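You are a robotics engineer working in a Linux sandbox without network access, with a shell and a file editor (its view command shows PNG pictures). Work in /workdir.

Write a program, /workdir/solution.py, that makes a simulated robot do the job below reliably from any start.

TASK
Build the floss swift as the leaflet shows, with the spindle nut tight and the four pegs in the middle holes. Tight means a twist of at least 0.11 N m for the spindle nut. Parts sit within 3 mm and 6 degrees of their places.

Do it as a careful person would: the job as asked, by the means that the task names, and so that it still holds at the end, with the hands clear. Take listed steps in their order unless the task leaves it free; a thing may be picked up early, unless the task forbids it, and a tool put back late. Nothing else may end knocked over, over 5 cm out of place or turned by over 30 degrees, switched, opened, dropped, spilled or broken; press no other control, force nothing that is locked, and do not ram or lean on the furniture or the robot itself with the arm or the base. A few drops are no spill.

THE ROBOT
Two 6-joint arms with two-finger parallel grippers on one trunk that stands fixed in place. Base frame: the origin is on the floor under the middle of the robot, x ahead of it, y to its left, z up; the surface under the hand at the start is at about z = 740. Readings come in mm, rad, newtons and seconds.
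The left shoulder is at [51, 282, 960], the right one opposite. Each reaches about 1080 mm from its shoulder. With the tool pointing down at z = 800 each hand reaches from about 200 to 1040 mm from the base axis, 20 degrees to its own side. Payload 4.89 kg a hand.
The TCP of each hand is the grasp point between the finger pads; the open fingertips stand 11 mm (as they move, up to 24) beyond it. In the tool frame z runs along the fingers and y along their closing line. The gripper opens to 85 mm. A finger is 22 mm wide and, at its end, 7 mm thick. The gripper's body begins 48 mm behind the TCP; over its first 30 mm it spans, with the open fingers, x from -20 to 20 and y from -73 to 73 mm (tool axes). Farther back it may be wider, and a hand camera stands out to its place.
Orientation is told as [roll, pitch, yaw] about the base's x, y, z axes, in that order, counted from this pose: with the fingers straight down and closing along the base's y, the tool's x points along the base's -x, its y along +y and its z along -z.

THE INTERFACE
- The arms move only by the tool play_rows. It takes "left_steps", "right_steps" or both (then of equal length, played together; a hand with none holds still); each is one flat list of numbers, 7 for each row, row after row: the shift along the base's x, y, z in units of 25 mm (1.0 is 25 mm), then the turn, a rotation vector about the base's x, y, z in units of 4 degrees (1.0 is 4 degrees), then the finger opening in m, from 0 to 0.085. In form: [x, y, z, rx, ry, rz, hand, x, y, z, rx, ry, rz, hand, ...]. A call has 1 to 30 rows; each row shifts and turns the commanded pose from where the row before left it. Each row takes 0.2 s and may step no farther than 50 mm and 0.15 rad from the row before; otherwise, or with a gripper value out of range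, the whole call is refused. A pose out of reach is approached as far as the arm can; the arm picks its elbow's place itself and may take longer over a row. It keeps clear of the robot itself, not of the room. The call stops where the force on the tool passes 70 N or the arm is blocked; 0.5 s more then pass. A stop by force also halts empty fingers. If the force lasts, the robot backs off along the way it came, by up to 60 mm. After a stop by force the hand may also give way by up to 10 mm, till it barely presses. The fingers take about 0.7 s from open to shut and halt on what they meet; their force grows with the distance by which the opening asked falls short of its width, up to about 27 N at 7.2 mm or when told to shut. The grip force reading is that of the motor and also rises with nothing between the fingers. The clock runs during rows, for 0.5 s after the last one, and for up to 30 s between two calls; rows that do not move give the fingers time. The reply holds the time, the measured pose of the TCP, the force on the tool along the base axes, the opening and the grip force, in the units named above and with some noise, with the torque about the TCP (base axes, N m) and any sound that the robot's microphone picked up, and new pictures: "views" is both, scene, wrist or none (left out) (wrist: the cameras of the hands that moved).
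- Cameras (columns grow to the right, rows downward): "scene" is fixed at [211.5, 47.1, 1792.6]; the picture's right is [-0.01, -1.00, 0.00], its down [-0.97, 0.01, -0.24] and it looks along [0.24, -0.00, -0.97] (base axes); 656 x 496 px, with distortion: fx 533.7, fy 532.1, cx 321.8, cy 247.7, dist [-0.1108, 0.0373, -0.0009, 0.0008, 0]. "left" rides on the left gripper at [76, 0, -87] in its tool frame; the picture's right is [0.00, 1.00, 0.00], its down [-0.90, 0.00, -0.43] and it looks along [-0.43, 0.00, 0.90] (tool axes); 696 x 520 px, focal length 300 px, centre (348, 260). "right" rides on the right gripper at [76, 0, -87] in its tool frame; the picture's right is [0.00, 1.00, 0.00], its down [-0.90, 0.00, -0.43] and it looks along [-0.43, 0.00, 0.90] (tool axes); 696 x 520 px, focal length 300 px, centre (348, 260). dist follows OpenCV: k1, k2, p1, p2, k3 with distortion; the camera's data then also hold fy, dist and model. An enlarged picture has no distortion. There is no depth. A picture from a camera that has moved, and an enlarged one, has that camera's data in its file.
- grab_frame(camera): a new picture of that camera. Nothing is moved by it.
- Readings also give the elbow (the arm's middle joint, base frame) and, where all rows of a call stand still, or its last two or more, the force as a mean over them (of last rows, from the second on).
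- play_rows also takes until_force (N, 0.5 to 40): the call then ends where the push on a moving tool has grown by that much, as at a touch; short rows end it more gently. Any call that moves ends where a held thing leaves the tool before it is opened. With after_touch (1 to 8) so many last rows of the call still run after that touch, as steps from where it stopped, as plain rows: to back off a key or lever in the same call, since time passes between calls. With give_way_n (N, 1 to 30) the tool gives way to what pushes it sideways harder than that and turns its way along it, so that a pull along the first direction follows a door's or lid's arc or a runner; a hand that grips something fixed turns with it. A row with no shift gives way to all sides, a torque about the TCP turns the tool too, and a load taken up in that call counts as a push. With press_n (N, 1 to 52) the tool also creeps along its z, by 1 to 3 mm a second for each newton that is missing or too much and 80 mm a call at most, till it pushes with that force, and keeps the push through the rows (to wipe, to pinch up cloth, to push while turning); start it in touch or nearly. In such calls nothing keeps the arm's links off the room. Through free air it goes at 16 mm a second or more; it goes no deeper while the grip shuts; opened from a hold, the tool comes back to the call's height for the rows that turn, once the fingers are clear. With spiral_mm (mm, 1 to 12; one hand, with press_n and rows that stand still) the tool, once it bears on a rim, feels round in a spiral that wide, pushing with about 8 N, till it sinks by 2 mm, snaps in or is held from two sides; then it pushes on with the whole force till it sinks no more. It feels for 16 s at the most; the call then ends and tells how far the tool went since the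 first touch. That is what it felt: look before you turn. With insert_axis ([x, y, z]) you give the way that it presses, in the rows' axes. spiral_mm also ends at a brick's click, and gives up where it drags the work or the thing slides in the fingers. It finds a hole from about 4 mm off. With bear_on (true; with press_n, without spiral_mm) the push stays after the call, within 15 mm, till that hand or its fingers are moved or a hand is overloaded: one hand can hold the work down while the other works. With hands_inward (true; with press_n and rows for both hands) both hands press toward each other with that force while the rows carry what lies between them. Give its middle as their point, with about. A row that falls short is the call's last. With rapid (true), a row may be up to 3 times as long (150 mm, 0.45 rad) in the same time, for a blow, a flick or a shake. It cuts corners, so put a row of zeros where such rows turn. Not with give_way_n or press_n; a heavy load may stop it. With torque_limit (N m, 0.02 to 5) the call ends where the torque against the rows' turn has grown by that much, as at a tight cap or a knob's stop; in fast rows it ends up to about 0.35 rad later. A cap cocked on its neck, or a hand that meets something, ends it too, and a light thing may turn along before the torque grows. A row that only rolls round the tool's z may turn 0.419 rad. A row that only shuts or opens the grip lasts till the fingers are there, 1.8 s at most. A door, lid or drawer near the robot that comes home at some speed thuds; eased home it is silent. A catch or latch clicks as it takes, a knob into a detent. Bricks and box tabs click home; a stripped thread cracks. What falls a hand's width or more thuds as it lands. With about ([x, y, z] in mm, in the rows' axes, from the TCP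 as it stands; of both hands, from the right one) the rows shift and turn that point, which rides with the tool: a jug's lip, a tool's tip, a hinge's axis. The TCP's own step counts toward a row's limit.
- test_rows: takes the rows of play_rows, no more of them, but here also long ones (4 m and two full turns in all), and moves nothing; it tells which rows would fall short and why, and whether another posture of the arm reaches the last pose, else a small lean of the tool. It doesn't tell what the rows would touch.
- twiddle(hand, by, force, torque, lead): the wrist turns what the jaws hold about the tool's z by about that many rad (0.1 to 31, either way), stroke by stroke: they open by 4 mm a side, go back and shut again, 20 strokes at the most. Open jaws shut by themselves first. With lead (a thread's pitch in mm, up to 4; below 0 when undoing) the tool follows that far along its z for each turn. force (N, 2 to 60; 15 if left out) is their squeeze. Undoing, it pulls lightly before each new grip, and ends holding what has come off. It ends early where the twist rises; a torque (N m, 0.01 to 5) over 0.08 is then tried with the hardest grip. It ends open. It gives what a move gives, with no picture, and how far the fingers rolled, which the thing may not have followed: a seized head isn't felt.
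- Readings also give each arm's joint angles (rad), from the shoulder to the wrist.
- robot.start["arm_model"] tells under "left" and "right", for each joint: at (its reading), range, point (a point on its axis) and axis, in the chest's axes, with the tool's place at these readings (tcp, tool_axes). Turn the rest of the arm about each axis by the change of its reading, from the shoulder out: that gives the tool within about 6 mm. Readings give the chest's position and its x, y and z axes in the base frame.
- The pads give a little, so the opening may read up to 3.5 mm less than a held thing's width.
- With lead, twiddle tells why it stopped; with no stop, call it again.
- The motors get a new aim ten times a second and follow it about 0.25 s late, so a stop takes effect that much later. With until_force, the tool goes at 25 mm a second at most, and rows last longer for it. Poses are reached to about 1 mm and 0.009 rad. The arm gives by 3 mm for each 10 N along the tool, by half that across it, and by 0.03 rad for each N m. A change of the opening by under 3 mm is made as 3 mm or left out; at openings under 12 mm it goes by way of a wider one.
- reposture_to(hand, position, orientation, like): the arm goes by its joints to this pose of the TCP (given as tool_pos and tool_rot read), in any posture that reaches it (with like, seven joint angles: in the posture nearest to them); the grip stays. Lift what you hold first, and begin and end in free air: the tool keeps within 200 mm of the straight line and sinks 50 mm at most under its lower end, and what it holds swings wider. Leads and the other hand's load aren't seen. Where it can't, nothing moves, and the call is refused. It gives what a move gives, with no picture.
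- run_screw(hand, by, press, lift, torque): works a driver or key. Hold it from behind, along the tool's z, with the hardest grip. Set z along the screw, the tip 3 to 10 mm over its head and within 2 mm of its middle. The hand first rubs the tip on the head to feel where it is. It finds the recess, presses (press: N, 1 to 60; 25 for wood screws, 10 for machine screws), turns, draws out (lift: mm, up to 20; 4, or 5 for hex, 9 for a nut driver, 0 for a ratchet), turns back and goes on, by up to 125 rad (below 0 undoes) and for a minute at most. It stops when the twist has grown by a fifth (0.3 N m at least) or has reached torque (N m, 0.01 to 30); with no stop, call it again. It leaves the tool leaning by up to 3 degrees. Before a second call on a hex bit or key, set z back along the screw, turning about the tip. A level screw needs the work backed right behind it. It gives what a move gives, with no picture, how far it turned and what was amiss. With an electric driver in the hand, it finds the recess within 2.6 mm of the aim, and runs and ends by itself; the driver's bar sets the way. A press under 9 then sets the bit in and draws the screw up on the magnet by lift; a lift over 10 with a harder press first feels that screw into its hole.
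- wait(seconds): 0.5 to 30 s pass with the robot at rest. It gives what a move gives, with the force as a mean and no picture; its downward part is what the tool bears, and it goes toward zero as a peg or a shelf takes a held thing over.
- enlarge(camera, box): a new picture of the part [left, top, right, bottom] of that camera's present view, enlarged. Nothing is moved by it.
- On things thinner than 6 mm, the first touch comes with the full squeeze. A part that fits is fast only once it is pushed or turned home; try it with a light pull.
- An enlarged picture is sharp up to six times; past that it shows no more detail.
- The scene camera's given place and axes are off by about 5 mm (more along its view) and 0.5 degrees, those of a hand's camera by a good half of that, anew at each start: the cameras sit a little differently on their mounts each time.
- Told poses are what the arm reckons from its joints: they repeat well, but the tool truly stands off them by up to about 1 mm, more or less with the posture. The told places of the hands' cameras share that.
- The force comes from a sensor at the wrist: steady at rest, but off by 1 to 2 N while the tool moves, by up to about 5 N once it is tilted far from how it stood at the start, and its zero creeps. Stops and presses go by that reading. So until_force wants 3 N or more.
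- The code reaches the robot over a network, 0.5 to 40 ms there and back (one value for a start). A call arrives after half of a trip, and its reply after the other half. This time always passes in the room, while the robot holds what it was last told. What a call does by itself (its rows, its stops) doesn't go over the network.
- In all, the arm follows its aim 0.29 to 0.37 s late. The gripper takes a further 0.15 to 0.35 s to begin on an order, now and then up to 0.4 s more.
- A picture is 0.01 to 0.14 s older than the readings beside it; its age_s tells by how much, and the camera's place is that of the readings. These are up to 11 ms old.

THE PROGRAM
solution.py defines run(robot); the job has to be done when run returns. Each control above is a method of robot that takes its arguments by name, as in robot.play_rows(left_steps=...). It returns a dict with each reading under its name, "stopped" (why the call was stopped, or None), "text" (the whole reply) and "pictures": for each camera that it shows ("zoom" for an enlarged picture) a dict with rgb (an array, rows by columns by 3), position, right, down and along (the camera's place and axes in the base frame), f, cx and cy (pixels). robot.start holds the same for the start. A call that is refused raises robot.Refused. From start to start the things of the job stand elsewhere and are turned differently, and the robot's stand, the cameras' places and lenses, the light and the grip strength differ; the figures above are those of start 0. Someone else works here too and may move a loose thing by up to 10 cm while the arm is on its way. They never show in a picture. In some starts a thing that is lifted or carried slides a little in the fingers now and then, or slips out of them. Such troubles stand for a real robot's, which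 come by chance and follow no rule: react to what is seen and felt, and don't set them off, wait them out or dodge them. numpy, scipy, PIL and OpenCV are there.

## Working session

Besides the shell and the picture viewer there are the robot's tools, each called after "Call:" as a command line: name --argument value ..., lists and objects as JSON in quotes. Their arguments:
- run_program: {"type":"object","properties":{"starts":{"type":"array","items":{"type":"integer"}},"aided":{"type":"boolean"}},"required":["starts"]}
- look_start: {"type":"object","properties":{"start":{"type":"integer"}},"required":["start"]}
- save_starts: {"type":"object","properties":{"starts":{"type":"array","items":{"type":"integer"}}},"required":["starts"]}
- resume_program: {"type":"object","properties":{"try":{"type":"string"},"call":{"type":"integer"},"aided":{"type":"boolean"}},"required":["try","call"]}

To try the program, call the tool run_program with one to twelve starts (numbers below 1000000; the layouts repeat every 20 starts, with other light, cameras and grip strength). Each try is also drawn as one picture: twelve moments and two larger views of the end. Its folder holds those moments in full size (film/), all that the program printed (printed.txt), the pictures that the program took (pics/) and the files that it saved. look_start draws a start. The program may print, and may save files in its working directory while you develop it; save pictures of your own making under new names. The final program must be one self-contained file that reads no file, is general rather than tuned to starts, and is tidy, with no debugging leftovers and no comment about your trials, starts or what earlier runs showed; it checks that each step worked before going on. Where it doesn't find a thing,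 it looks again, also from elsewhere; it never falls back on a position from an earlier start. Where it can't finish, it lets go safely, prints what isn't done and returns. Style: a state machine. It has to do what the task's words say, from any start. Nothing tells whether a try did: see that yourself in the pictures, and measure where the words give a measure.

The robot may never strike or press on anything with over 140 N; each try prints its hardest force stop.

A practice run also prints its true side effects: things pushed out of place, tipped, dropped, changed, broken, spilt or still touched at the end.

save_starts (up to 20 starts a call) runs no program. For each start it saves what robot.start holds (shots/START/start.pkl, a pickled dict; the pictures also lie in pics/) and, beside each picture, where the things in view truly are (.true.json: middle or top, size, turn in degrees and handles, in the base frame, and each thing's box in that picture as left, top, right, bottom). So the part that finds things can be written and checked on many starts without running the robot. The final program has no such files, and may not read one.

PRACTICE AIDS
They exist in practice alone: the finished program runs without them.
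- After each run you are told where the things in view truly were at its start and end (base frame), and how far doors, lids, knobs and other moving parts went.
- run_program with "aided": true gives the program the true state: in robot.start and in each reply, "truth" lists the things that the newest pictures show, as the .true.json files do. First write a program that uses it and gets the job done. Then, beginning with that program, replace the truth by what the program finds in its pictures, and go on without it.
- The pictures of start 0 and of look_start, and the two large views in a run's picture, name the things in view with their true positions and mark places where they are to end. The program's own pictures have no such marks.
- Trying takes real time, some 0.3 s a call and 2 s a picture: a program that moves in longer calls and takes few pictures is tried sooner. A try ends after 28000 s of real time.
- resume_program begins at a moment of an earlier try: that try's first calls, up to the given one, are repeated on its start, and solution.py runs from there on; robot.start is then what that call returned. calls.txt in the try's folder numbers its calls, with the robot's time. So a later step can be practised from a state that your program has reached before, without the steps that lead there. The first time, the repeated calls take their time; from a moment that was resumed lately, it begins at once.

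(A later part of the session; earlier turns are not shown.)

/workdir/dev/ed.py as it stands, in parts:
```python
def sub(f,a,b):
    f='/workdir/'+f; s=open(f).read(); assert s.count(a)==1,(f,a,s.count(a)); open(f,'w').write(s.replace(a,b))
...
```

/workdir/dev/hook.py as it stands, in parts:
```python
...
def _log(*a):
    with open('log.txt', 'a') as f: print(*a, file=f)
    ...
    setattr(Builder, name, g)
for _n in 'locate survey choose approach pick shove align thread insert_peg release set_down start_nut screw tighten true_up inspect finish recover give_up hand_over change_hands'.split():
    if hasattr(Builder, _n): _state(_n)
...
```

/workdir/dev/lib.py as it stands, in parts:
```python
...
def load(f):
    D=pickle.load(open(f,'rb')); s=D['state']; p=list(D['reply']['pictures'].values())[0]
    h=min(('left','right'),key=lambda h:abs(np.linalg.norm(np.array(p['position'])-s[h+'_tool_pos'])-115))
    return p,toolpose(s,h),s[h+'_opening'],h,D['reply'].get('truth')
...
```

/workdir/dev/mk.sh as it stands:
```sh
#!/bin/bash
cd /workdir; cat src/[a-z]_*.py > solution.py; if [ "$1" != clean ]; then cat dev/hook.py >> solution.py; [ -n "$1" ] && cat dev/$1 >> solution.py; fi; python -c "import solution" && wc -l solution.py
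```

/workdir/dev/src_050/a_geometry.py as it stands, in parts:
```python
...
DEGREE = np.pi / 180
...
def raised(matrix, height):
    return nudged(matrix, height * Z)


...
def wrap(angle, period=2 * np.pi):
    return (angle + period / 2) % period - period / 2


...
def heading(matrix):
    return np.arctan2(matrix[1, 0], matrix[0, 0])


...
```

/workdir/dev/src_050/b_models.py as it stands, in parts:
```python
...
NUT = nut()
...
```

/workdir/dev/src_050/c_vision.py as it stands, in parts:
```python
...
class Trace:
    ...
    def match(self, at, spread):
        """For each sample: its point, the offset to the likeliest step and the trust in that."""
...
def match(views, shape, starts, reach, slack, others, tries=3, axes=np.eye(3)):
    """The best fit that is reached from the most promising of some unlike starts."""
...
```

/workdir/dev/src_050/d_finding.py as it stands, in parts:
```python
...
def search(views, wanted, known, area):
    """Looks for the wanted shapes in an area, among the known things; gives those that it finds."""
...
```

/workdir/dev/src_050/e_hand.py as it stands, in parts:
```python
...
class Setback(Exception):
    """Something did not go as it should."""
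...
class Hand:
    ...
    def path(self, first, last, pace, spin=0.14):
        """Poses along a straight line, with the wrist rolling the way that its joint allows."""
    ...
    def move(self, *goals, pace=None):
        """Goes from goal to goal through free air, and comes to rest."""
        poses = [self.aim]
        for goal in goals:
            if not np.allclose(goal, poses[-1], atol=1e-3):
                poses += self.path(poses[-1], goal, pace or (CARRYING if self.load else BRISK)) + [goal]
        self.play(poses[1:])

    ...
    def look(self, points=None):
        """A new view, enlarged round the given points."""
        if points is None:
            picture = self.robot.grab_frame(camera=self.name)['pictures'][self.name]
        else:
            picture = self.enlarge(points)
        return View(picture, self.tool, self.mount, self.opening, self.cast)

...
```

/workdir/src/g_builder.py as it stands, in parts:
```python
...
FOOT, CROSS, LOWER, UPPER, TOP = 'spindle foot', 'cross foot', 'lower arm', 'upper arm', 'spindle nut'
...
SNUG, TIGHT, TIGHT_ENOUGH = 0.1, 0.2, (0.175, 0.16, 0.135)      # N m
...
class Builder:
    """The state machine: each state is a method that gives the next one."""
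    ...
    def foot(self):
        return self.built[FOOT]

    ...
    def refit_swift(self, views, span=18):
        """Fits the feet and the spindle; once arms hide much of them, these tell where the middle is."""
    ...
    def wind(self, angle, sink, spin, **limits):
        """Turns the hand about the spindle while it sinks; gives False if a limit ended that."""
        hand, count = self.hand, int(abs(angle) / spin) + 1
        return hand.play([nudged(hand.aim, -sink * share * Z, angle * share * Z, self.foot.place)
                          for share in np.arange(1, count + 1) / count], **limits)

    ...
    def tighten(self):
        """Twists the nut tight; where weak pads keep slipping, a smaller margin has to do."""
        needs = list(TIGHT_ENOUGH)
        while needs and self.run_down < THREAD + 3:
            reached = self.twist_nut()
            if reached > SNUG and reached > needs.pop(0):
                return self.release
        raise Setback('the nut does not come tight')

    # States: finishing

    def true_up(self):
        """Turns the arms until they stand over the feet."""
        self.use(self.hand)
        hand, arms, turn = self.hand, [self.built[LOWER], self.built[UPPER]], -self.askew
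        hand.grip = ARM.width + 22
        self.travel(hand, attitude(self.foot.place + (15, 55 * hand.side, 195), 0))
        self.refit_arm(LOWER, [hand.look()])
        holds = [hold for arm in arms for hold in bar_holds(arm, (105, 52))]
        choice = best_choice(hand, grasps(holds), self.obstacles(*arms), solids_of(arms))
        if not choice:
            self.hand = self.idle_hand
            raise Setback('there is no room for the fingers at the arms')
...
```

Call:
run_program --starts '[1010,1011,1012,1013,1014,1015,1016,1017,1018,1019]'

```text
start 1010: the program ran to its end; ended at 569 s after 471 calls; force stops 0; side effects: none; picture: runs/051_start1010/film.png
truly, at the start (base frame, mm): cross foot middle [495.0, 195.0, 758.0], turned 0.0 degrees; wooden hub middle [392.0, -345.0, 764.0], turned 55.0 degrees; nylon washer middle [490.0, -275.0, 760.0], turned -90.0 degrees; nylon washer middle [570.0, -275.0, 760.0], turned -90.0 degrees; swift arm middle [503.0, 265.0, 757.0], turned 0.0 degrees; swift arm middle [503.0, 330.0, 757.0], turned 0.0 degrees; swift peg middle [405.0, -195.0, 790.0], turned -90.0 degrees; swift peg middle [465.0, -195.0, 790.0], turned -90.0 degrees; swift peg middle [525.0, -195.0, 790.0], turned -90.0 degrees; swift peg middle [585.0, -195.0, 790.0], turned -90.0 degrees; spindle nut middle [444.0, -278.0, 756.0], turned -139.0 degrees; spindle foot middle [500.0, 0.0, 791.0], turned -90.0 degrees; floss swift board middle [495.0, 0.0, 752.0], turned -90.0 degrees; swift leaflet middle [816.0, -55.0, 873.0], turned -94.0 degrees
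truly, at the end (base frame, mm): cross foot middle [501.0, 0.0, 758.0], turned -7.0 degrees; wooden hub middle [502.0, 0.0, 782.0], turned 48.0 degrees; nylon washer middle [501.0, 0.0, 820.0], turned -97.0 degrees; swift arm middle [501.0, 0.0, 810.0], turned 84.0 degrees; swift arm middle [501.0, 0.0, 810.0], turned -6.0 degrees; swift peg middle [404.0, 10.0, 843.0], turned -6.0 degrees; swift peg middle [512.0, 98.0, 843.0], turned -96.0 degrees; swift peg middle [491.0, -97.0, 843.0], turned -92.0 degrees; swift peg middle [599.0, -10.0, 843.0], turned -6.0 degrees; spindle nut middle [501.0, 0.0, 831.0], turned -148.0 degrees; folded teal t-shirt middle [540.0, -724.0, 771.0], turned -89.0 degrees; folded teal t-shirt middle [550.0, -720.0, 750.0], turned -91.0 degrees
The floss swift is built.

start 1011: the program ran to its end; ended at 532 s after 447 calls; force stops 0; side effects: none; picture: runs/051_start1011/film.png
truly, at the start (base frame, mm): cross foot middle [545.0, 195.0, 758.0], turned 0.0 degrees; wooden hub middle [558.0, -395.0, 755.0], turned -147.0 degrees; nylon washer middle [540.0, -275.0, 760.0], turned -90.0 degrees; nylon washer middle [620.0, -275.0, 760.0], turned -90.0 degrees; swift arm middle [558.0, 394.0, 748.0], turned -177.0 degrees; swift arm middle [553.0, 330.0, 757.0], turned 0.0 degrees; swift peg middle [455.0, -195.0, 790.0], turned -90.0 degrees; swift peg middle [515.0, -195.0, 790.0], turned -90.0 degrees; swift peg middle [575.0, -195.0, 790.0], turned -90.0 degrees; swift peg middle [635.0, -195.0, 790.0], turned -90.0 degrees; spindle nut middle [425.0, -368.0, 756.0], turned 78.0 degrees; swift leaflet middle [825.0, 14.0, 873.0], turned -90.0 degrees; spindle foot middle [550.0, 0.0, 791.0],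 turned -90.0 degrees; floss swift board middle [545.0, 0.0, 752.0], turned -90.0 degrees; folded teal t-shirt middle [590.0, -725.0, 771.0], turned -89.0 degrees; folded teal t-shirt middle [600.0, -721.0, 750.0], turned -91.0 degrees
truly, at the end (base frame, mm): cross foot middle [550.0, 0.0, 758.0], turned -4.0 degrees; wooden hub middle [550.0, 0.0, 782.0], turned -92.0 degrees; nylon washer middle [550.0, 0.0, 820.0], turned -95.0 degrees; swift arm middle [550.0, 0.0, 810.0], turned -93.0 degrees; swift arm middle [550.0, 0.0, 810.0], turned -3.0 degrees; swift peg middle [453.0, 6.0, 843.0], turned -3.0 degrees; swift peg middle [556.0, 98.0, 843.0], turned -94.0 degrees; swift peg middle [544.0, -98.0, 843.0], turned -93.0 degrees; swift peg middle [648.0, -6.0, 843.0], turned -3.0 degrees; spindle nut middle [550.0, 0.0, 831.0], turned 73.0 degrees; folded teal t-shirt middle [590.0, -725.0, 771.0], turned -89.0 degrees; folded teal t-shirt middle [600.0, -721.0, 750.0], turned -91.0 degrees
The floss swift is built.

start 1012: the program ran to its end; ended at 563 s after 468 calls; force stops 0; side effects: none; picture: runs/051_start1012/film.png
truly, at the start (base frame, mm): cross foot middle [445.0, 345.0, 758.0], turned 0.0 degrees; wooden hub middle [624.0, -117.0, 755.0], turned 128.0 degrees; nylon washer middle [440.0, -125.0, 760.0], turned -90.0 degrees; nylon washer middle [520.0, -125.0, 760.0], turned -90.0 degrees; swift arm middle [453.0, 415.0, 757.0], turned 0.0 degrees; swift arm middle [453.0, 480.0, 757.0], turned 0.0 degrees; swift peg middle [355.0, -45.0, 790.0], turned -90.0 degrees; swift peg middle [415.0, -45.0, 790.0], turned -90.0 degrees; swift peg middle [475.0, -45.0, 790.0], turned -90.0 degrees; swift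 peg middle [535.0, -45.0, 790.0], turned -90.0 degrees; spindle nut middle [347.0, -161.0, 756.0], turned 90.0 degrees; spindle foot middle [450.0, 150.0, 791.0], turned -90.0 degrees; floss swift board middle [445.0, 150.0, 752.0], turned -90.0 degrees; swift leaflet middle [783.0, 123.0, 873.0], turned -85.0 degrees
truly, at the end (base frame, mm): cross foot middle [452.0, 150.0, 758.0], turned -1.0 degrees; wooden hub middle [452.0, 150.0, 782.0], turned 130.0 degrees; nylon washer middle [452.0, 151.0, 820.0], turned 61.0 degrees; swift arm middle [452.0, 151.0, 810.0], turned 90.0 degrees; swift arm middle [452.0, 151.0, 810.0], turned 0.0 degrees; swift peg middle [354.0, 150.0, 843.0], turned -180.0 degrees; swift peg middle [452.0, 249.0, 843.0], turned -90.0 degrees; swift peg middle [453.0, 53.0, 843.0], turned -90.0 degrees; swift peg middle [551.0, 151.0, 843.0], turned -180.0 degrees; spindle nut middle [452.0, 150.0, 831.0], turned 76.0 degrees; folded teal t-shirt middle [490.0, -575.0, 771.0], turned -89.0 degrees; folded teal t-shirt middle [500.0, -571.0, 750.0], turned -91.0 degrees
The floss swift is built.

start 1013: the program ran to its end; ended at 723 s after 542 calls; force stops 0; side effects: none; picture: runs/051_start1013/film.png
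truly, at the start (base frame, mm): cross foot middle [395.0, 245.0, 758.0], turned 0.0 degrees; wooden hub middle [497.0, -338.0, 760.0], turned 136.0 degrees; nylon washer middle [390.0, -225.0, 760.0], turned -90.0 degrees; nylon washer middle [470.0, -225.0, 760.0], turned -90.0 degrees; swift arm middle [403.0, 315.0, 757.0], turned 0.0 degrees; swift arm middle [403.0, 380.0, 757.0], turned 0.0 degrees; swift peg middle [305.0, -145.0, 790.0], turned -90.0 degrees; swift peg middle [365.0, -145.0, 790.0], turned -90.0 degrees; swift peg middle [425.0, -145.0, 790.0], turned -90.0 degrees; swift peg middle [485.0, -145.0, 790.0], turned -90.0 degrees; spindle nut middle [339.0, -254.0, 756.0], turned -142.0 degrees; swift leaflet middle [698.0, 155.0, 873.0], turned -97.0 degrees; teal t-shirt middle [815.0, -506.0, 768.0], its own corners (two of the hem, then the upper outer ends) [[752.0, -488.0, 742.0], [781.0, -575.0, 742.0], [811.0, -602.0, 741.0], [771.0, -424.0, 741.0]], the middle of its top edge [915.0, -527.0, 742.0], 20% lying open; spindle foot middle [400.0, 50.0, 791.0], turned -90.0 degrees; floss swift board middle [395.0, 50.0, 752.0], turned -90.0 degrees
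truly, at the end (base frame, mm): cross foot middle [400.0, 51.0, 758.0], turned -2.0 degrees; wooden hub middle [401.0, 51.0, 782.0], turned -153.0 degrees; nylon washer middle [400.0, 51.0, 820.0], turned -70.0 degrees; swift arm middle [401.0, 51.0, 810.0], turned 178.0 degrees; swift arm middle [401.0, 51.0, 810.0], turned 88.0 degrees; swift peg middle [303.0, 54.0, 843.0], turned -1.0 degrees; swift peg middle [404.0, 149.0, 843.0], turned -92.0 degrees; swift peg middle [397.0, -48.0, 843.0], turned -92.0 degrees; swift peg middle [499.0, 47.0, 843.0], turned -2.0 degrees; spindle nut middle [400.0, 51.0, 831.0], turned -146.0 degrees; folded teal t-shirt middle [440.0, -675.0, 771.0], turned -89.0 degrees; folded teal t-shirt middle [450.0, -671.0, 750.0], turned -91.0 degrees
lower arm: the arm sat badly in the fingers and was put down
upper washer: stopped in row 8 (right hand): the held thing left the tool; the commanded pose is now the measured one
The floss swift is built.

start 1014: the program ran to its end; ended at 536 s after 452 calls; force stops 0; side effects: none; picture: runs/051_start1014/film.png
truly, at the start (base frame, mm): cross foot middle [595.0, 295.0, 758.0], turned 0.0 degrees; wooden hub middle [456.0, -244.0, 764.0], turned -4.0 degrees; nylon washer middle [590.0, -175.0, 760.0], turned -90.0 degrees; nylon washer middle [670.0, -175.0, 760.0], turned -90.0 degrees; swift arm middle [603.0, 515.0, 748.0], turned 5.0 degrees; swift arm middle [603.0, 430.0, 757.0], turned 0.0 degrees; swift peg middle [505.0, -95.0, 790.0], turned -90.0 degrees; swift peg middle [565.0, -95.0, 790.0], turned -90.0 degrees; swift peg middle [625.0, -95.0, 790.0], turned -90.0 degrees; swift peg middle [685.0, -95.0, 790.0], turned -90.0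 degrees; spindle nut middle [524.0, -167.0, 756.0], turned 18.0 degrees; spindle foot middle [600.0, 100.0, 791.0], turned -90.0 degrees; floss swift board middle [595.0, 100.0, 752.0], turned -90.0 degrees
truly, at the end (base frame, mm): cross foot middle [601.0, 99.0, 758.0], turned -3.0 degrees; wooden hub middle [602.0, 99.0, 782.0], turned -8.0 degrees; nylon washer middle [601.0, 99.0, 820.0], turned -93.0 degrees; swift arm middle [602.0, 99.0, 810.0], turned 88.0 degrees; swift arm middle [602.0, 99.0, 810.0], turned -2.0 degrees; swift peg middle [503.0, 103.0, 843.0], turned -2.0 degrees; swift peg middle [605.0, 197.0, 843.0], turned -92.0 degrees; swift peg middle [597.0, 1.0, 843.0], turned -108.0 degrees; swift peg middle [700.0, 95.0, 843.0], turned -2.0 degrees; spindle nut middle [601.0, 99.0, 831.0], turned 30.0 degrees; folded teal t-shirt middle [640.0, -625.0, 771.0], turned -89.0 degrees; folded teal t-shirt middle [650.0, -621.0, 750.0], turned -91.0 degrees
lower arm: stopped in row 5 (left hand): the held thing left the tool; the commanded pose is now the measured one
The floss swift is built.

start 1015: the program ran to its end; ended at 636 s after 562 calls; force stops 0; side effects: none; picture: runs/051_start1015/film.png
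truly, at the start (base frame, mm): cross foot middle [395.0, 345.0, 758.0], turned 0.0 degrees; wooden hub middle [511.0, -187.0, 764.0], turned 67.0 degrees; nylon washer middle [390.0, -125.0, 760.0], turned -90.0 degrees; nylon washer middle [470.0, -125.0, 760.0], turned -90.0 degrees; swift arm middle [403.0, 415.0, 757.0], turned 0.0 degrees; swift arm middle [403.0, 480.0, 757.0], turned 0.0 degrees; swift peg middle [305.0, -45.0, 790.0], turned -90.0 degrees; swift peg middle [365.0, -45.0, 790.0], turned -90.0 degrees; swift peg middle [425.0, -45.0, 790.0], turned -90.0 degrees; swift peg middle [485.0, -45.0, 790.0], turned -90.0 degrees; spindle nut middle [310.0, -215.0, 756.0], turned -159.0 degrees; swift leaflet middle [708.0, 234.0, 873.0], turned -100.0 degrees; teal t-shirt middle [815.0, -406.0, 768.0], its own corners (two of the hem, then the upper outer ends) [[752.0, -388.0, 742.0], [781.0, -475.0, 742.0], [811.0, -502.0, 741.0], [771.0, -323.0, 741.0]], the middle of its top edge [915.0, -427.0, 742.0], 20% lying open; spindle foot middle [400.0, 150.0, 791.0], turned -90.0 degrees; floss swift board middle [395.0, 150.0, 752.0], turned -90.0 degrees
truly, at the end (base frame, mm): cross foot middle [400.0, 150.0, 758.0], turned -11.0 degrees; wooden hub middle [400.0, 150.0, 782.0], turned 45.0 degrees; nylon washer middle [400.0, 151.0, 820.0], turned -105.0 degrees; swift arm middle [400.0, 151.0, 810.0], turned 79.0 degrees; swift arm middle [400.0, 151.0, 810.0], turned -11.0 degrees; swift peg middle [304.0, 169.0, 843.0], turned -12.0 degrees; swift peg middle [381.0, 54.0, 843.0], turned -101.0 degrees; swift peg middle [418.0, 247.0, 843.0], turned -107.0 degrees; swift peg middle [496.0, 132.0, 843.0], turned -7.0 degrees; spindle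 nut middle [400.0, 151.0, 831.0], turned -172.0 degrees; folded teal t-shirt middle [440.0, -575.0, 771.0], turned -89.0 degrees; folded teal t-shirt middle [450.0, -570.0, 750.0], turned -91.0 degrees
upper arm: stopped in row 4 (left hand): the held thing left the tool; the commanded pose is now the measured one
first peg: the arms had to be turned to stand over the feet
The floss swift is built.

start 1016: the program ran to its end; ended at 580 s after 504 calls; force stops 0; side effects: none; picture: runs/051_start1016/film.png
truly, at the start (base frame, mm): cross foot middle [595.0, 245.0, 758.0], turned 0.0 degrees; wooden hub middle [455.0, -279.0, 764.0], turned -157.0 degrees; nylon washer middle [590.0, -225.0, 760.0], turned -90.0 degrees; nylon washer middle [670.0, -225.0, 760.0], turned -90.0 degrees; swift arm middle [603.0, 315.0, 757.0], turned 0.0 degrees; swift arm middle [603.0, 380.0, 757.0], turned 0.0 degrees; swift peg middle [505.0, -145.0, 790.0], turned -90.0 degrees; swift peg middle [565.0, -145.0, 790.0], turned -90.0 degrees; swift peg middle [625.0, -145.0, 790.0], turned -90.0 degrees; swift peg middle [685.0, -145.0, 790.0], turned -90.0 degrees; spindle nut middle [523.0, -349.0, 747.0], turned -90.0 degrees; spindle foot middle [600.0, 50.0, 791.0], turned -90.0 degrees; floss swift board middle [595.0, 50.0, 752.0], turned -90.0 degrees
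truly, at the end (base frame, mm): cross foot middle [602.0, 50.0, 758.0], turned -1.0 degrees; wooden hub middle [602.0, 50.0, 782.0], turned -158.0 degrees; nylon washer middle [602.0, 50.0, 820.0], turned -93.0 degrees; swift arm middle [602.0, 50.0, 810.0], turned 89.0 degrees; swift arm middle [602.0, 50.0, 810.0], turned -1.0 degrees; swift peg middle [504.0, 52.0, 843.0], turned 0.0 degrees; swift peg middle [603.0, 148.0, 843.0], turned -91.0 degrees; swift peg middle [700.0, 49.0, 843.0], turned -1.0 degrees; swift peg middle [600.0, -48.0, 843.0], turned -89.0 degrees; spindle nut middle [602.0, 50.0, 831.0], turned -152.0 degrees; folded teal t-shirt middle [640.0, -675.0, 771.0], turned -89.0 degrees; folded teal t-shirt middle [650.0, -671.0, 750.0], turned -91.0 degrees
The floss swift is built.

start 1017: the program ran to its end; ended at 546 s after 452 calls; force stops 0; side effects: none; picture: runs/051_start1017/film.png
truly, at the start (base frame, mm): cross foot middle [695.0, 245.0, 758.0], turned 0.0 degrees; wooden hub middle [845.0, -256.0, 764.0], turned 88.0 degrees; nylon washer middle [690.0, -225.0, 760.0], turned -90.0 degrees; nylon washer middle [770.0, -225.0, 760.0], turned -90.0 degrees; swift arm middle [703.0, 315.0, 757.0], turned 0.0 degrees; swift arm middle [703.0, 380.0, 757.0], turned 0.0 degrees; swift peg middle [605.0, -145.0, 790.0], turned -90.0 degrees; swift peg middle [665.0, -145.0, 790.0], turned -90.0 degrees; swift peg middle [725.0, -145.0, 790.0], turned -90.0 degrees; swift peg middle [785.0, -145.0, 790.0], turned -90.0 degrees; spindle nut middle [576.0, -344.0, 747.0], turned -20.0 degrees; spindle foot middle [700.0, 50.0, 791.0], turned -90.0 degrees; floss swift board middle [695.0, 50.0,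 752.0], turned -90.0 degrees; swift leaflet middle [981.0, 135.0, 873.0], turned -92.0 degrees
truly, at the end (base frame, mm): cross foot middle [701.0, 49.0, 758.0], turned -8.0 degrees; wooden hub middle [701.0, 49.0, 782.0], turned 79.0 degrees; nylon washer middle [701.0, 49.0, 820.0], turned -102.0 degrees; swift arm middle [701.0, 49.0, 810.0], turned 84.0 degrees; swift arm middle [701.0, 49.0, 810.0], turned -6.0 degrees; swift peg middle [604.0, 60.0, 843.0], turned -3.0 degrees; swift peg middle [712.0, 146.0, 843.0], turned -97.0 degrees; swift peg middle [799.0, 38.0, 843.0], turned -6.0 degrees; swift peg middle [691.0, -49.0, 843.0], turned -96.0 degrees; spindle nut middle [701.0, 49.0, 831.0], turned 46.0 degrees; folded teal t-shirt middle [740.0, -675.0, 771.0], turned -89.0 degrees; folded teal t-shirt middle [750.0, -671.0, 750.0], turned -91.0 degrees
The floss swift is built.

start 1018: the program ran to its end; ended at 529 s after 434 calls; force stops 0; side effects: none; picture: runs/051_start1018/film.png
truly, at the start (base frame, mm): cross foot middle [445.0, 345.0, 758.0], turned 0.0 degrees; wooden hub middle [390.0, -96.0, 764.0], turned 95.0 degrees; nylon washer middle [440.0, -125.0, 760.0], turned -90.0 degrees; nylon washer middle [520.0, -125.0, 760.0], turned -90.0 degrees; swift arm middle [453.0, 415.0, 757.0], turned 0.0 degrees; swift arm middle [453.0, 480.0, 757.0], turned 0.0 degrees; swift peg middle [355.0, -45.0, 790.0], turned -90.0 degrees; swift peg middle [415.0, -45.0, 790.0], turned -90.0 degrees; swift peg middle [475.0, -45.0, 790.0], turned -90.0 degrees; swift peg middle [535.0, -45.0, 790.0], turned -90.0 degrees; spindle nut middle [344.0, -215.0, 756.0], turned 0.0 degrees; swift leaflet middle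 [778.0, 74.0, 873.0], turned -104.0 degrees; spindle foot middle [450.0, 150.0, 791.0], turned -90.0 degrees; floss swift board middle [445.0, 150.0, 752.0], turned -90.0 degrees
truly, at the end (base frame, mm): cross foot middle [451.0, 150.0, 758.0], turned -2.0 degrees; wooden hub middle [451.0, 150.0, 782.0], turned 155.0 degrees; nylon washer middle [450.0, 150.0, 820.0], turned -124.0 degrees; swift arm middle [450.0, 150.0, 810.0], turned -92.0 degrees; swift arm middle [450.0, 150.0, 810.0], turned -2.0 degrees; swift peg middle [352.0, 153.0, 843.0], turned -2.0 degrees; swift peg middle [454.0, 248.0, 843.0], turned -92.0 degrees; swift peg middle [548.0, 147.0, 843.0], turned -1.0 degrees; swift peg middle [447.0, 52.0, 843.0], turned -87.0 degrees; spindle nut middle [451.0, 150.0, 831.0], turned -2.0 degrees; folded teal t-shirt middle [490.0, -575.0, 771.0], turned -89.0 degrees; folded teal t-shirt middle [500.0, -571.0, 750.0], turned -91.0 degrees
hub: the hub is not seated
The floss swift is built.

start 1019: the program ran to its end; ended at 555 s after 444 calls; force stops 0; side effects: none; picture: runs/051_start1019/film.png
truly, at the start (base frame, mm): cross foot middle [395.0, 245.0, 758.0], turned 0.0 degrees; wooden hub middle [528.0, -234.0, 764.0], turned 87.0 degrees; nylon washer middle [390.0, -225.0, 760.0], turned -90.0 degrees; nylon washer middle [470.0, -225.0, 760.0], turned -90.0 degrees; swift arm middle [403.0, 315.0, 757.0], turned 0.0 degrees; swift arm middle [403.0, 380.0, 757.0], turned 0.0 degrees; swift peg middle [305.0, -145.0, 790.0], turned -90.0 degrees; swift peg middle [365.0, -145.0, 790.0], turned -90.0 degrees; swift peg middle [425.0, -145.0, 790.0], turned -90.0 degrees; swift peg middle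 [485.0, -145.0, 790.0], turned -90.0 degrees; spindle nut middle [244.0, -234.0, 756.0], turned 17.0 degrees; spindle foot middle [400.0, 50.0, 791.0], turned -90.0 degrees; swift leaflet middle [734.0, 2.0, 873.0], turned -108.0 degrees; floss swift board middle [395.0, 50.0, 752.0], turned -90.0 degrees
truly, at the end (base frame, mm): cross foot middle [401.0, 50.0, 758.0], turned -4.0 degrees; wooden hub middle [401.0, 50.0, 782.0], turned 86.0 degrees; nylon washer middle [401.0, 50.0, 820.0], turned -93.0 degrees; swift arm middle [401.0, 50.0, 810.0], turned 87.0 degrees; swift arm middle [401.0, 50.0, 810.0], turned -3.0 degrees; swift peg middle [303.0, 54.0, 843.0], turned -3.0 degrees; swift peg middle [406.0, 148.0, 843.0], turned -93.0 degrees; swift peg middle [396.0, -48.0, 843.0], turned -93.0 degrees; swift peg middle [499.0, 45.0, 843.0], turned -3.0 degrees; spindle nut middle [401.0, 50.0, 831.0], turned 13.0 degrees; folded teal t-shirt middle [440.0, -675.0, 771.0], turned -89.0 degrees; folded teal t-shirt middle [450.0, -671.0, 750.0], turned -91.0 degrees
The floss swift is built.
```

View /workdir/runs/051_start1015/film.png

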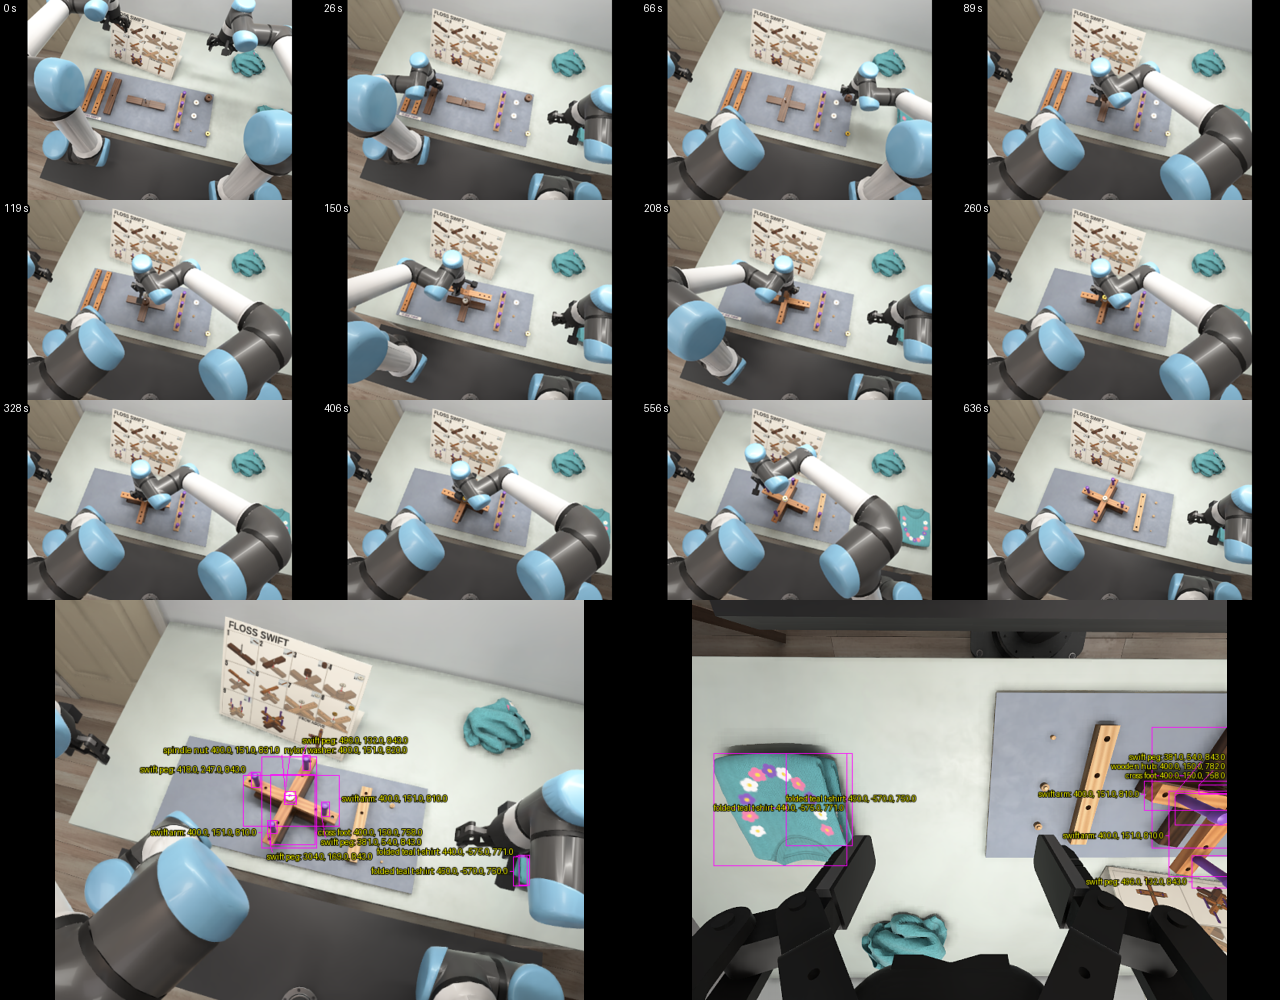

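```bash
cd /workdir; head -c 600 runs/051_start1015/calls.txt; echo; python - <<'E'
import glob,re
for r in ('034','036','037','038','039','050'):
  for f in sorted(glob.glob('runs/%s_*/log.txt'%r)):
    st='';out=[]
    for l in open(f):
        m=re.match(r'([A-Z_]+) \((.*?)\)',l)
        if m: st=m.group(1)[:3]+':'+m.group(2)
        m=re.match(r'\s+m(\d+) (feet|spindle foot) v .* yaw ([-\d.]+)',l)
        if m: out.append((st,float(m.group(3))))
    if out:
        y0=out[0][1]; d={}
        for s,y in out: d[s]=(y-y0+90)%180-90
        print(f[5:17],' '.join('%.1f'%d.get(k,99) for k in ('ALI:spindle nut','SUR:first peg','SUR:None')),end=' | ')
  print()
E
```

```text
1 2.4 s play_rows
2 4.8 s play_rows
3 4.8 s enlarge
4 5.1 s grab_frame
5 5.1 s enlarge
6 5.3 s grab_frame
7 5.3 s grab_frame
8 5.3 s grab_frame
9 8.8 s play_rows
10 10.7 s play_rows
11 10.7 s grab_frame
12 10.7 s grab_frame
13 20.9 s play_rows
14 22.9 s play_rows
15 22.9 s enlarge
16 23.0 s test_rows
17 24.6 s play_rows
18 24.6 s enlarge
19 24.8 s test_rows
20 26.2 s play_rows
21 28.6 s play_rows
22 30.6 s play_rows
23 32.2 s play_rows
24 32.2 s test_rows
25 36.2 s play_rows
26 36.2 s enlarge
27 36.2 s grab_frame
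28 36.7 s test_rows
29 38.6 s play_rows
30 39.6 s play_rows
31 40.6 s play_rows
3
034_start12/ 0.0 -18.3 -18.2 | 034_start14/ -0.1 -17.6 -17.5 | 034_start15/ -0.2 -2.6 -2.5 | 034_start16/ -0.2 -3.0 -3.1 | 034_start17/ 0.2 -1.2 -1.2 | 034_start18/ -0.1 40.0 40.1 | 034_start19/ 99.0 99.0 99.0 | 034_start9/l -0.4 -3.6 -3.7 | 
036_start0/l -0.1 -1.0 -1.0 | 036_start1/l 0.0 -2.1 -2.2 | 036_start12/ -0.1 -0.9 -0.9 | 036_start14/ -0.2 -4.0 -4.0 | 036_start18/ 0.0 -1.1 99.0 | 036_start19/ -0.1 -1.3 99.0 | 036_start3/l 0.1 -7.2 -7.2 | 036_start5/l -0.1 -2.1 -2.1 | 

038_start18/ 99.0 99.0 99.0 | 
039_start200 -0.1 -0.8 -0.9 | 039_start201 -0.2 -1.6 -1.7 | 039_start202 -0.3 -0.5 -0.4 | 039_start203 -0.1 -1.8 -1.8 | 039_start204 0.1 -0.8 -0.8 | 039_start205 0.2 -0.2 -0.2 | 039_start206 0.0 -0.5 -0.6 | 039_start207 -0.3 -4.6 -4.5 | 039_start208 0.1 -2.3 -2.3 | 039_start209 -0.2 -1.5 -1.5 | 
050_start300 -0.2 -0.5 -0.5 | 050_start301 -0.2 -0.5 -0.7 | 050_start302 0.0 0.0 0.0 | 050_start303 -0.2 -1.3 -1.4 | 050_start304 0.3 -1.4 -1.3 | 050_start305 -0.1 -1.4 -1.4 | 050_start306 -0.1 -1.2 -1.2 | 050_start307 -0.1 -0.5 -0.4 | 050_start308 0.0 -0.7 -0.7 | 050_start309 -0.1 -0.2 -0.2 | 
```

```bash
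cd /workdir; cat dev/x_turn.py; cat > dev/x_nut.py <<'E'
_turn = Builder.turn_nut
def _tn(self, angle, spin, **k):
    r = _turn(self, angle, spin, **k)
    g = self.robot.r.grab_frame(camera=self.hand.name)
    T = [(x['name'][:7], [x[k] for k in x if 'turn' in k or 'deg' in k or 'yaw' in k]) for x in g.get('truth', []) if x['name'] in ('cross foot', 'spindle foot', 'spindle nut', 'swift arm')]
    _log('   NUT run %.2f' % self.run_down, T)
    return r
Builder.turn_nut = _tn
_choose = Builder.choose
def _ch(self):
    if TOP in self.built: return self.finish
    return _choose(self)
Builder.choose = _ch
E
python - <<'E'
import json,glob
print(json.load(open(sorted(glob.glob('/workdir/shots/*/pics/*scene.true.json'))[0])).__repr__()[:600])
E
dev/mk.sh x_nut.py
```

```text
_tw = Hand.twist
def _tw2(self):
    r = _tw(self); _log('        twist', r, self.force); return r
Hand.twist = _tw2
def _go(b):
    _log([b.hand.twist() for _ in range(10)])
    st = b.start_nut
    while st != b.survey: st = st()
{'time_s': 0.0, 'things': [{'name': 'cross foot', 'centre': [495.0, 295.0, 758.0], 'size': [220.0, 40.0, 18.0], 'yaw': 0.0, 'tilt': 180, 'foot_top_z': [749.0, 767.0], 'box': [188, 185, 214, 292]}, {'name': 'wooden hub', 'centre': [538.0, -267.0, 764.0], 'size': [40.0, 40.0, 30.0], 'yaw': -32.0, 'tilt': 0, 'foot_top_z': [749.0, 779.0], 'box': [467, 201, 491, 224]}, {'name': 'nylon washer', 'centre': [490.0, -175.0, 760.0], 'size': [30.0, 30.0, 5.0], 'yaw': -90.0, 'tilt': 0, 'foot_top_z': [758.0, 763.0], 'box': [428, 229, 442, 244]}, {'name': 'nylon washer', 'centre': [570.0, -175.0, 760.0], 'si
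1879 solution.py
```

Call:
run_program --starts '[1010,1015,1017]' --aided true

```text
start 1010: the program ran to its end; ended at 421 s after 304 calls; force stops 0; side effects: none; picture: runs/052_start1010/film.png
truly, at the start (base frame, mm): cross foot middle [495.0, 195.0, 758.0], turned 0.0 degrees; wooden hub middle [392.0, -345.0, 764.0], turned 55.0 degrees; nylon washer middle [490.0, -275.0, 760.0], turned -90.0 degrees; nylon washer middle [570.0, -275.0, 760.0], turned -90.0 degrees; swift arm middle [503.0, 265.0, 757.0], turned 0.0 degrees; swift arm middle [503.0, 330.0, 757.0], turned 0.0 degrees; swift peg middle [405.0, -195.0, 790.0], turned -90.0 degrees; swift peg middle [465.0, -195.0, 790.0], turned -90.0 degrees; swift peg middle [525.0, -195.0, 790.0], turned -90.0 degrees; swift peg middle [585.0, -195.0, 790.0], turned -90.0 degrees; spindle nut middle [444.0, -278.0, 756.0], turned -139.0 degrees; spindle foot middle [500.0, 0.0, 791.0], turned -90.0 degrees; floss swift board middle [495.0, 0.0, 752.0], turned -90.0 degrees; swift leaflet middle [816.0, -55.0, 873.0], turned -94.0 degrees
truly, at the end (base frame, mm): cross foot middle [501.0, 0.0, 758.0], turned -2.0 degrees; wooden hub middle [502.0, 0.0, 782.0], turned 52.0 degrees; nylon washer middle [502.0, 0.0, 820.0], turned -149.0 degrees; swift arm middle [502.0, 0.0, 810.0], turned 89.0 degrees; swift arm middle [502.0, 0.0, 810.0], turned -1.0 degrees; swift peg middle [405.0, -195.0, 790.0], turned -90.0 degrees; swift peg middle [465.0, -195.0, 790.0], turned -90.0 degrees; swift peg middle [525.0, -195.0, 790.0], turned -90.0 degrees; swift peg middle [585.0, -195.0, 790.0], turned -90.0 degrees; spindle nut middle [501.0, 0.0, 831.0], turned -139.0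 degrees; folded teal t-shirt middle [540.0, -724.0, 771.0], turned -89.0 degrees; folded teal t-shirt middle [550.0, -720.0, 750.0], turned -91.0 degrees
upper arm: the fingers did not shut on the part
The floss swift is built.

start 1015: the program ran to its end; ended at 393 s after 308 calls; force stops 0; side effects: none; picture: runs/052_start1015/film.png
truly, at the start (base frame, mm): cross foot middle [395.0, 345.0, 758.0], turned 0.0 degrees; wooden hub middle [511.0, -187.0, 764.0], turned 67.0 degrees; nylon washer middle [390.0, -125.0, 760.0], turned -90.0 degrees; nylon washer middle [470.0, -125.0, 760.0], turned -90.0 degrees; swift arm middle [403.0, 415.0, 757.0], turned 0.0 degrees; swift arm middle [403.0, 480.0, 757.0], turned 0.0 degrees; swift peg middle [305.0, -45.0, 790.0], turned -90.0 degrees; swift peg middle [365.0, -45.0, 790.0], turned -90.0 degrees; swift peg middle [425.0, -45.0, 790.0], turned -90.0 degrees; swift peg middle [485.0, -45.0, 790.0], turned -90.0 degrees; spindle nut middle [310.0, -215.0, 756.0], turned -159.0 degrees; swift leaflet middle [708.0, 234.0, 873.0], turned -100.0 degrees; teal t-shirt middle [815.0, -406.0, 768.0], its own corners (two of the hem, then the upper outer ends) [[752.0, -388.0, 742.0], [781.0, -475.0, 742.0], [811.0, -502.0, 741.0], [771.0, -323.0, 741.0]], the middle of its top edge [915.0, -427.0, 742.0], 20% lying open; spindle foot middle [400.0, 150.0, 791.0], turned -90.0 degrees; floss swift board middle [395.0, 150.0, 752.0], turned -90.0 degrees
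truly, at the end (base frame, mm): cross foot middle [401.0, 151.0, 758.0], turned -3.0 degrees; wooden hub middle [401.0, 151.0, 782.0], turned 61.0 degrees; nylon washer middle [401.0, 152.0, 820.0], turned -91.0 degrees; swift arm middle [401.0, 152.0, 810.0], turned 87.0 degrees; swift arm middle [401.0, 151.0, 810.0], turned -3.0 degrees; swift peg middle [305.0, -45.0, 790.0], turned -90.0 degrees; swift peg middle [365.0, -45.0, 790.0], turned -90.0 degrees; swift peg middle [425.0, -45.0, 790.0], turned -90.0 degrees; swift peg middle [485.0, -45.0, 790.0], turned -90.0 degrees; spindle nut middle [401.0, 151.0, 831.0], turned -163.0 degrees; folded teal t-shirt middle [440.0, -575.0, 771.0], turned -89.0 degrees; folded teal t-shirt middle [450.0, -570.0, 750.0], turned -91.0 degrees
cross foot: stopped in row 5 (left hand): the held thing left the tool; the commanded pose is now the measured one
The floss swift is built.

start 1017: the program ran to its end; ended at 420 s after 331 calls; force stops 0; side effects: none; picture: runs/052_start1017/film.png
truly, at the start (base frame, mm): cross foot middle [695.0, 245.0, 758.0], turned 0.0 degrees; wooden hub middle [845.0, -256.0, 764.0], turned 88.0 degrees; nylon washer middle [690.0, -225.0, 760.0], turned -90.0 degrees; nylon washer middle [770.0, -225.0, 760.0], turned -90.0 degrees; swift arm middle [703.0, 315.0, 757.0], turned 0.0 degrees; swift arm middle [703.0, 380.0, 757.0], turned 0.0 degrees; swift peg middle [605.0, -145.0, 790.0], turned -90.0 degrees; swift peg middle [665.0, -145.0, 790.0], turned -90.0 degrees; swift peg middle [725.0, -145.0, 790.0], turned -90.0 degrees; swift peg middle [785.0, -145.0, 790.0], turned -90.0 degrees; spindle nut middle [576.0, -344.0, 747.0], turned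 -20.0 degrees; spindle foot middle [700.0, 50.0, 791.0], turned -90.0 degrees; floss swift board middle [695.0, 50.0, 752.0], turned -90.0 degrees; swift leaflet middle [981.0, 135.0, 873.0], turned -92.0 degrees
truly, at the end (base frame, mm): cross foot middle [700.0, 49.0, 758.0], turned -11.0 degrees; wooden hub middle [700.0, 49.0, 782.0], turned 73.0 degrees; nylon washer middle [700.0, 49.0, 820.0], turned -100.0 degrees; swift arm middle [700.0, 49.0, 810.0], turned 80.0 degrees; swift arm middle [700.0, 49.0, 810.0], turned -10.0 degrees; swift peg middle [605.0, -145.0, 790.0], turned -90.0 degrees; swift peg middle [665.0, -145.0, 790.0], turned -90.0 degrees; swift peg middle [725.0, -145.0, 790.0], turned -90.0 degrees; swift peg middle [785.0, -145.0, 790.0], turned -90.0 degrees; spindle nut middle [700.0, 49.0, 831.0], turned 42.0 degrees; folded teal t-shirt middle [740.0, -675.0, 771.0], turned -89.0 degrees; folded teal t-shirt middle [750.0, -671.0, 750.0], turned -91.0 degrees
The floss swift is built.
```

```bash
cd /workdir; cat > dev/nt.py <<'E'
import sys,glob,re
for f in sorted(glob.glob('/workdir/runs/%s*/log.txt'%sys.argv[1])):
    print(f[14:-8]); last=''; out=[]
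    for l in open(f):
        m=re.match(r'(START_NUT|SCREW|TIGHTEN|RELEASE|SETBACK)',l)
        if m and ('nut' in l or 'SETBACK' in l): out.append('\n  '+l.strip()[:60]+':')
        m=re.search(r' c\d+ t.* F \[(.*?)\] Tz ([-\d.]+).* g ([\d.]+)',l)
        if m: last='F%.0f T%.0f%s'%(float(m.group(1).split()[2]),100*float(m.group(2)),'!' if 'STOP' in l else '')
        m=re.match(r'\s+NUT run ([\d.]+) (.*)',l)
        if m:
            T=dict(eval(m.group(2))); out.append('%s %s y%s |'%(m.group(1),last,T.get('cross f',T.get('spindle',['?']))[0]))
    print(*out)
E
python dev/nt.py 052
```

```text
052_start1010

  SETBACK the fingers did not shut on the part: 
  START_NUT (spindle nut) c192 t278 wall 375: 0.32 F7 T3 y0.0 | 
  SCREW (spindle nut) c195 t284 wall 400: 1.19 F10 T3 y0.0 | 2.07 F10 T3 y0.0 | 2.94 F12 T2 y0.0 | 3.82 F12 T3 y0.0 | 4.69 F12 T3 y0.0 | 5.57 F12 T2 y0.0 | 5.85 F11 T2 y0.0 | 
  TIGHTEN (spindle nut) c244 t375 wall 625: 5.86 F9 T2 y0.0 | 5.87 F10 T2 y0.0 | 5.88 F10 T3 y0.0 | 5.89 F10 T3 y0.0 | 5.90 F10 T3 y0.0 | 5.92 F10 T2 y0.0 | 5.93 F10 T2 y0.0 | 5.94 F10 T3 y0.0 | 5.95 F10 T6 y0.0 | 5.96 F10 T7 y0.0 | 5.97 F8 T-4 y0.0 | 5.98 F7 T7 y0.0 | 5.99 F6 T11 y0.0 | 6.00 F5 T13 y0.0 | 6.02 F5 T16 y0.0 | 6.03 F6 T17 y0.0 | 6.04 F5 T20 y-1.0 | 6.05 F3 T20 y-1.0 | 
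  RELEASE (spindle nut) c269 t405 wall 728:
052_start1015

  SETBACK stopped in row 5 (left hand): the held thing left th: 
  START_NUT (spindle nut) c196 t261 wall 350: 0.30 F9 T3 y0.0 | 
  SCREW (spindle nut) c199 t266 wall 373: 1.18 F9 T4 y0.0 | 2.05 F12 T4 y0.0 | 2.93 F12 T4 y0.0 | 3.81 F12 T3 y0.0 | 4.68 F12 T3 y0.0 | 5.56 F12 T4 y0.0 | 5.85 F10 T4 y0.0 | 
  TIGHTEN (spindle nut) c248 t351 wall 577: 5.86 F9 T3 y0.0 | 5.87 F9 T3 y0.0 | 5.88 F9 T0 y0.0 | 5.89 F8 T4 y0.0 | 5.91 F9 T3 y0.0 | 5.92 F10 T2 y0.0 | 5.93 F9 T4 y0.0 | 5.94 F9 T8 y0.0 | 5.95 F6 T7 y0.0 | 5.96 F8 T8 y0.0 | 5.97 F5 T12 y0.0 | 5.98 F5 T14 y-1.0 | 5.99 F4 T16 y-1.0 | 6.01 F6 T17 y-1.0 | 6.02 F5 T19 y-1.0 | 6.03 F5 T20 y-2.0 | 6.04 F5 T19 y-2.0 | 6.05 F5 T16 y-3.0 | 
  RELEASE (spindle nut) c273 t378 wall 669:
052_start1017

  START_NUT (spindle nut) c188 t259 wall 343: 0.32 F5 T3 y0.0 | 
  SCREW (spindle nut) c191 t265 wall 367: 1.19 F8 T3 y0.0 | 2.07 F10 T2 y0.0 | 2.94 F10 T2 y0.0 | 3.82 F9 T2 y0.0 | 4.69 F7 T1 y0.0 | 5.57 F10 T2 y0.0 | 5.85 F8 T2 y0.0 | 
  TIGHTEN (spindle nut) c240 t354 wall 576: 5.86 F8 T2 y0.0 | 5.87 F7 T1 y0.0 | 5.88 F7 T3 y0.0 | 5.89 F8 T2 y0.0 | 5.91 F8 T2 y0.0 | 5.92 F8 T2 y0.0 | 5.93 F8 T3 y0.0 | 5.94 F7 T5 y0.0 | 5.95 F8 T6 y0.0 | 5.96 F7 T10 y0.0 | 5.97 F7 T11 y0.0 | 5.98 F8 T14 y0.0 | 5.99 F6 T16 y0.0 | 6.01 F7 T12 y0.0 | 6.02 F4 T6 y0.0 | 6.03 F4 T13 y0.0 | 6.04 F3 T18 y0.0 | 6.05 F3 T17 y-1.0 | 6.06 F4 T17 y-3.0 | 6.07 F3 T13 y-5.0 | 6.08 F8 T8 y-6.0 | 6.09 F7 T4 y-6.0 | 6.11 F4 T10 y-6.0 | 6.12 F5 T17 y-6.0 | 6.13 F3 T19 y-8.0 | 6.14 F4 T15 y-10.0 | 6.15 F3 T14 y-10.0 | 6.16 F3 T13 y-10.0 | 6.17 F3 T14 y-10.0 | 6.18 F3 T14 y-11.0 | 
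  RELEASE (spindle nut) c284 t404 wall 731:
```

```bash
cd /workdir; cat > dev/t.py <<'E'
import sys; sys.path.insert(0,'dev')
from ed import *
g='src/g_builder.py'
sub(g,"""            if reached > SNUG and reached > needs.pop(0):
                return self.release
        raise Setback('the nut does not come tight')
""","""            if reached > SNUG and reached > needs.pop(0):
                return self.turn_back
        raise Setback('the nut does not come tight')

    def turn_back(self):
        \"\"\"Undoes any turn that tightening gave the whole swift; just off the board, it follows the nut freely.\"\"\"
        hand, before = self.hand, heading(self.foot.at)
        for _ in range(3):
            self.refit_swift([hand.look()], 30)
            turn = wrap(before - heading(self.foot.at))
            if abs(turn) < 1.5 * DEGREE:
                break
            hand.move(raised(hand.aim, 3))
            self.wind(turn, 0, 0.03)
            hand.move(raised(hand.aim, -4))
        return self.release
""")
sub('dev/hook.py',"hand_over change_hands'","hand_over change_hands turn_back'")
E
python dev/t.py; cat > dev/x_back.py <<'E'
def _tr(self, tag):
    g = self.robot.r.grab_frame(camera=self.hand.name)
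    _log('   TRUE', tag, [(x['name'][:9], x['yaw'], x['centre']) for x in g.get('truth', []) if x['name'] in ('cross foot', 'spindle nut', 'swift arm')])
_wind = Builder.wind
def _w(self, angle, sink, spin, **k):
    if spin == 0.03: _tr(self, 'before')
    r = _wind(self, angle, sink, spin, **k)
    if spin == 0.03: _tr(self, 'after')
    return r
Builder.wind = _w
_tb_ = Builder.turn_back
def _t2(self):
    _tr(self, 'start'); r = _tb_(self); _tr(self, 'end'); return r
Builder.turn_back = _t2
_choose = Builder.choose
def _ch(self):
    if TOP in self.built: return self.finish
    return _choose(self)
Builder.choose = _ch
E
grep -n -E '^(TIGHTEN|RELEASE \(spindle)' runs/052_start1017/log.txt; awk '{print $4}' runs/052_start1017/calls.txt | sed -n 1,400p | grep -c .; python - <<'E'
# own call numbers versus the try's (the extra frames are not counted by the hook)
import re
L=[l.split() for l in open('/workdir/runs/052_start1017/calls.txt')]
print([l for l in L if 352<float(l[1])<357])
E
dev/lg.py 052_1017 238 243 | cut -c1-120
```

```text
459:TIGHTEN (spindle nut) c240 t354 wall 576
574:RELEASE (spindle nut) c284 t404 wall 731
331
[['246', '352.5', 's', 'play_rows'], ['247', '352.6', 's', 'grab_frame'], ['248', '353.6', 's', 'play_rows'], ['249', '355.2', 's', 'play_rows'], ['250', '356.2', 's', 'play_rows']]
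 c238 t350.9 r n2 [700.8 49.7 852.4] [0.2 -0.1 -175.8] F [-1.7 -1.5 7.2] Tz 0.02 o 25.2 g 21.8 e [-0.2 0.1 4.4] [-0.2 0.
 c239 t352.5 r n5 [701.5 50.3 852] [0.1 -0.2 83] F [0.4 -1.2 8.5] Tz 0.02 o 25.2 g 22.2 torque_limit e [0.5 0.8 4.3] [0.
 NUT run 5.85 [('cross f', [0]), ('swift a', [90]), ('swift a', [0]), ('spindle', [113]), ('spindle', [-90])]
 c240 t353.6 r n2 [701 50.3 852] [0.1 -0.1 82.9] F [1.4 -0.2 0.3] Tz 0.01 o 25.2 g 21.6 e [0 0.8 -0.2] [0.1 0.1 0]
TIGHTEN (spindle nut) c240 t354 wall 576
 c241 t355.2 r n1 [701 50.3 852] [0.1 -0.1 82.9] F [-0.2 -0.1 0] Tz 0.00 o 38.4 g 0 e [0 0.8 -0.2] [0.1 0.1 0]
 c242 t356.2 r n2 [700.9 49.3 852] [0.1 -0.1 82.9] F [-0.1 -0.2 -0.6] Tz 01 o 38.4 g 0.1 e [0 -0.3 -0.2] [0.1 0.1 0]
 c243 t357.8 r n5 [700.8 49.2 851.9] [0.2 -0.2 -175.6] F [0.1 0.2 -0.5] Tz 01 o 38.4 g 0 e [0 -0.3 -0.3] [-0.2 0.2 0.2]
```

```bash
cd /workdir; dev/res.py 052_1017 240 x_back.py tighten
```

```text
1932 solution.py
/workdir/runs/052_start1017/s240_tighten.pkl
```

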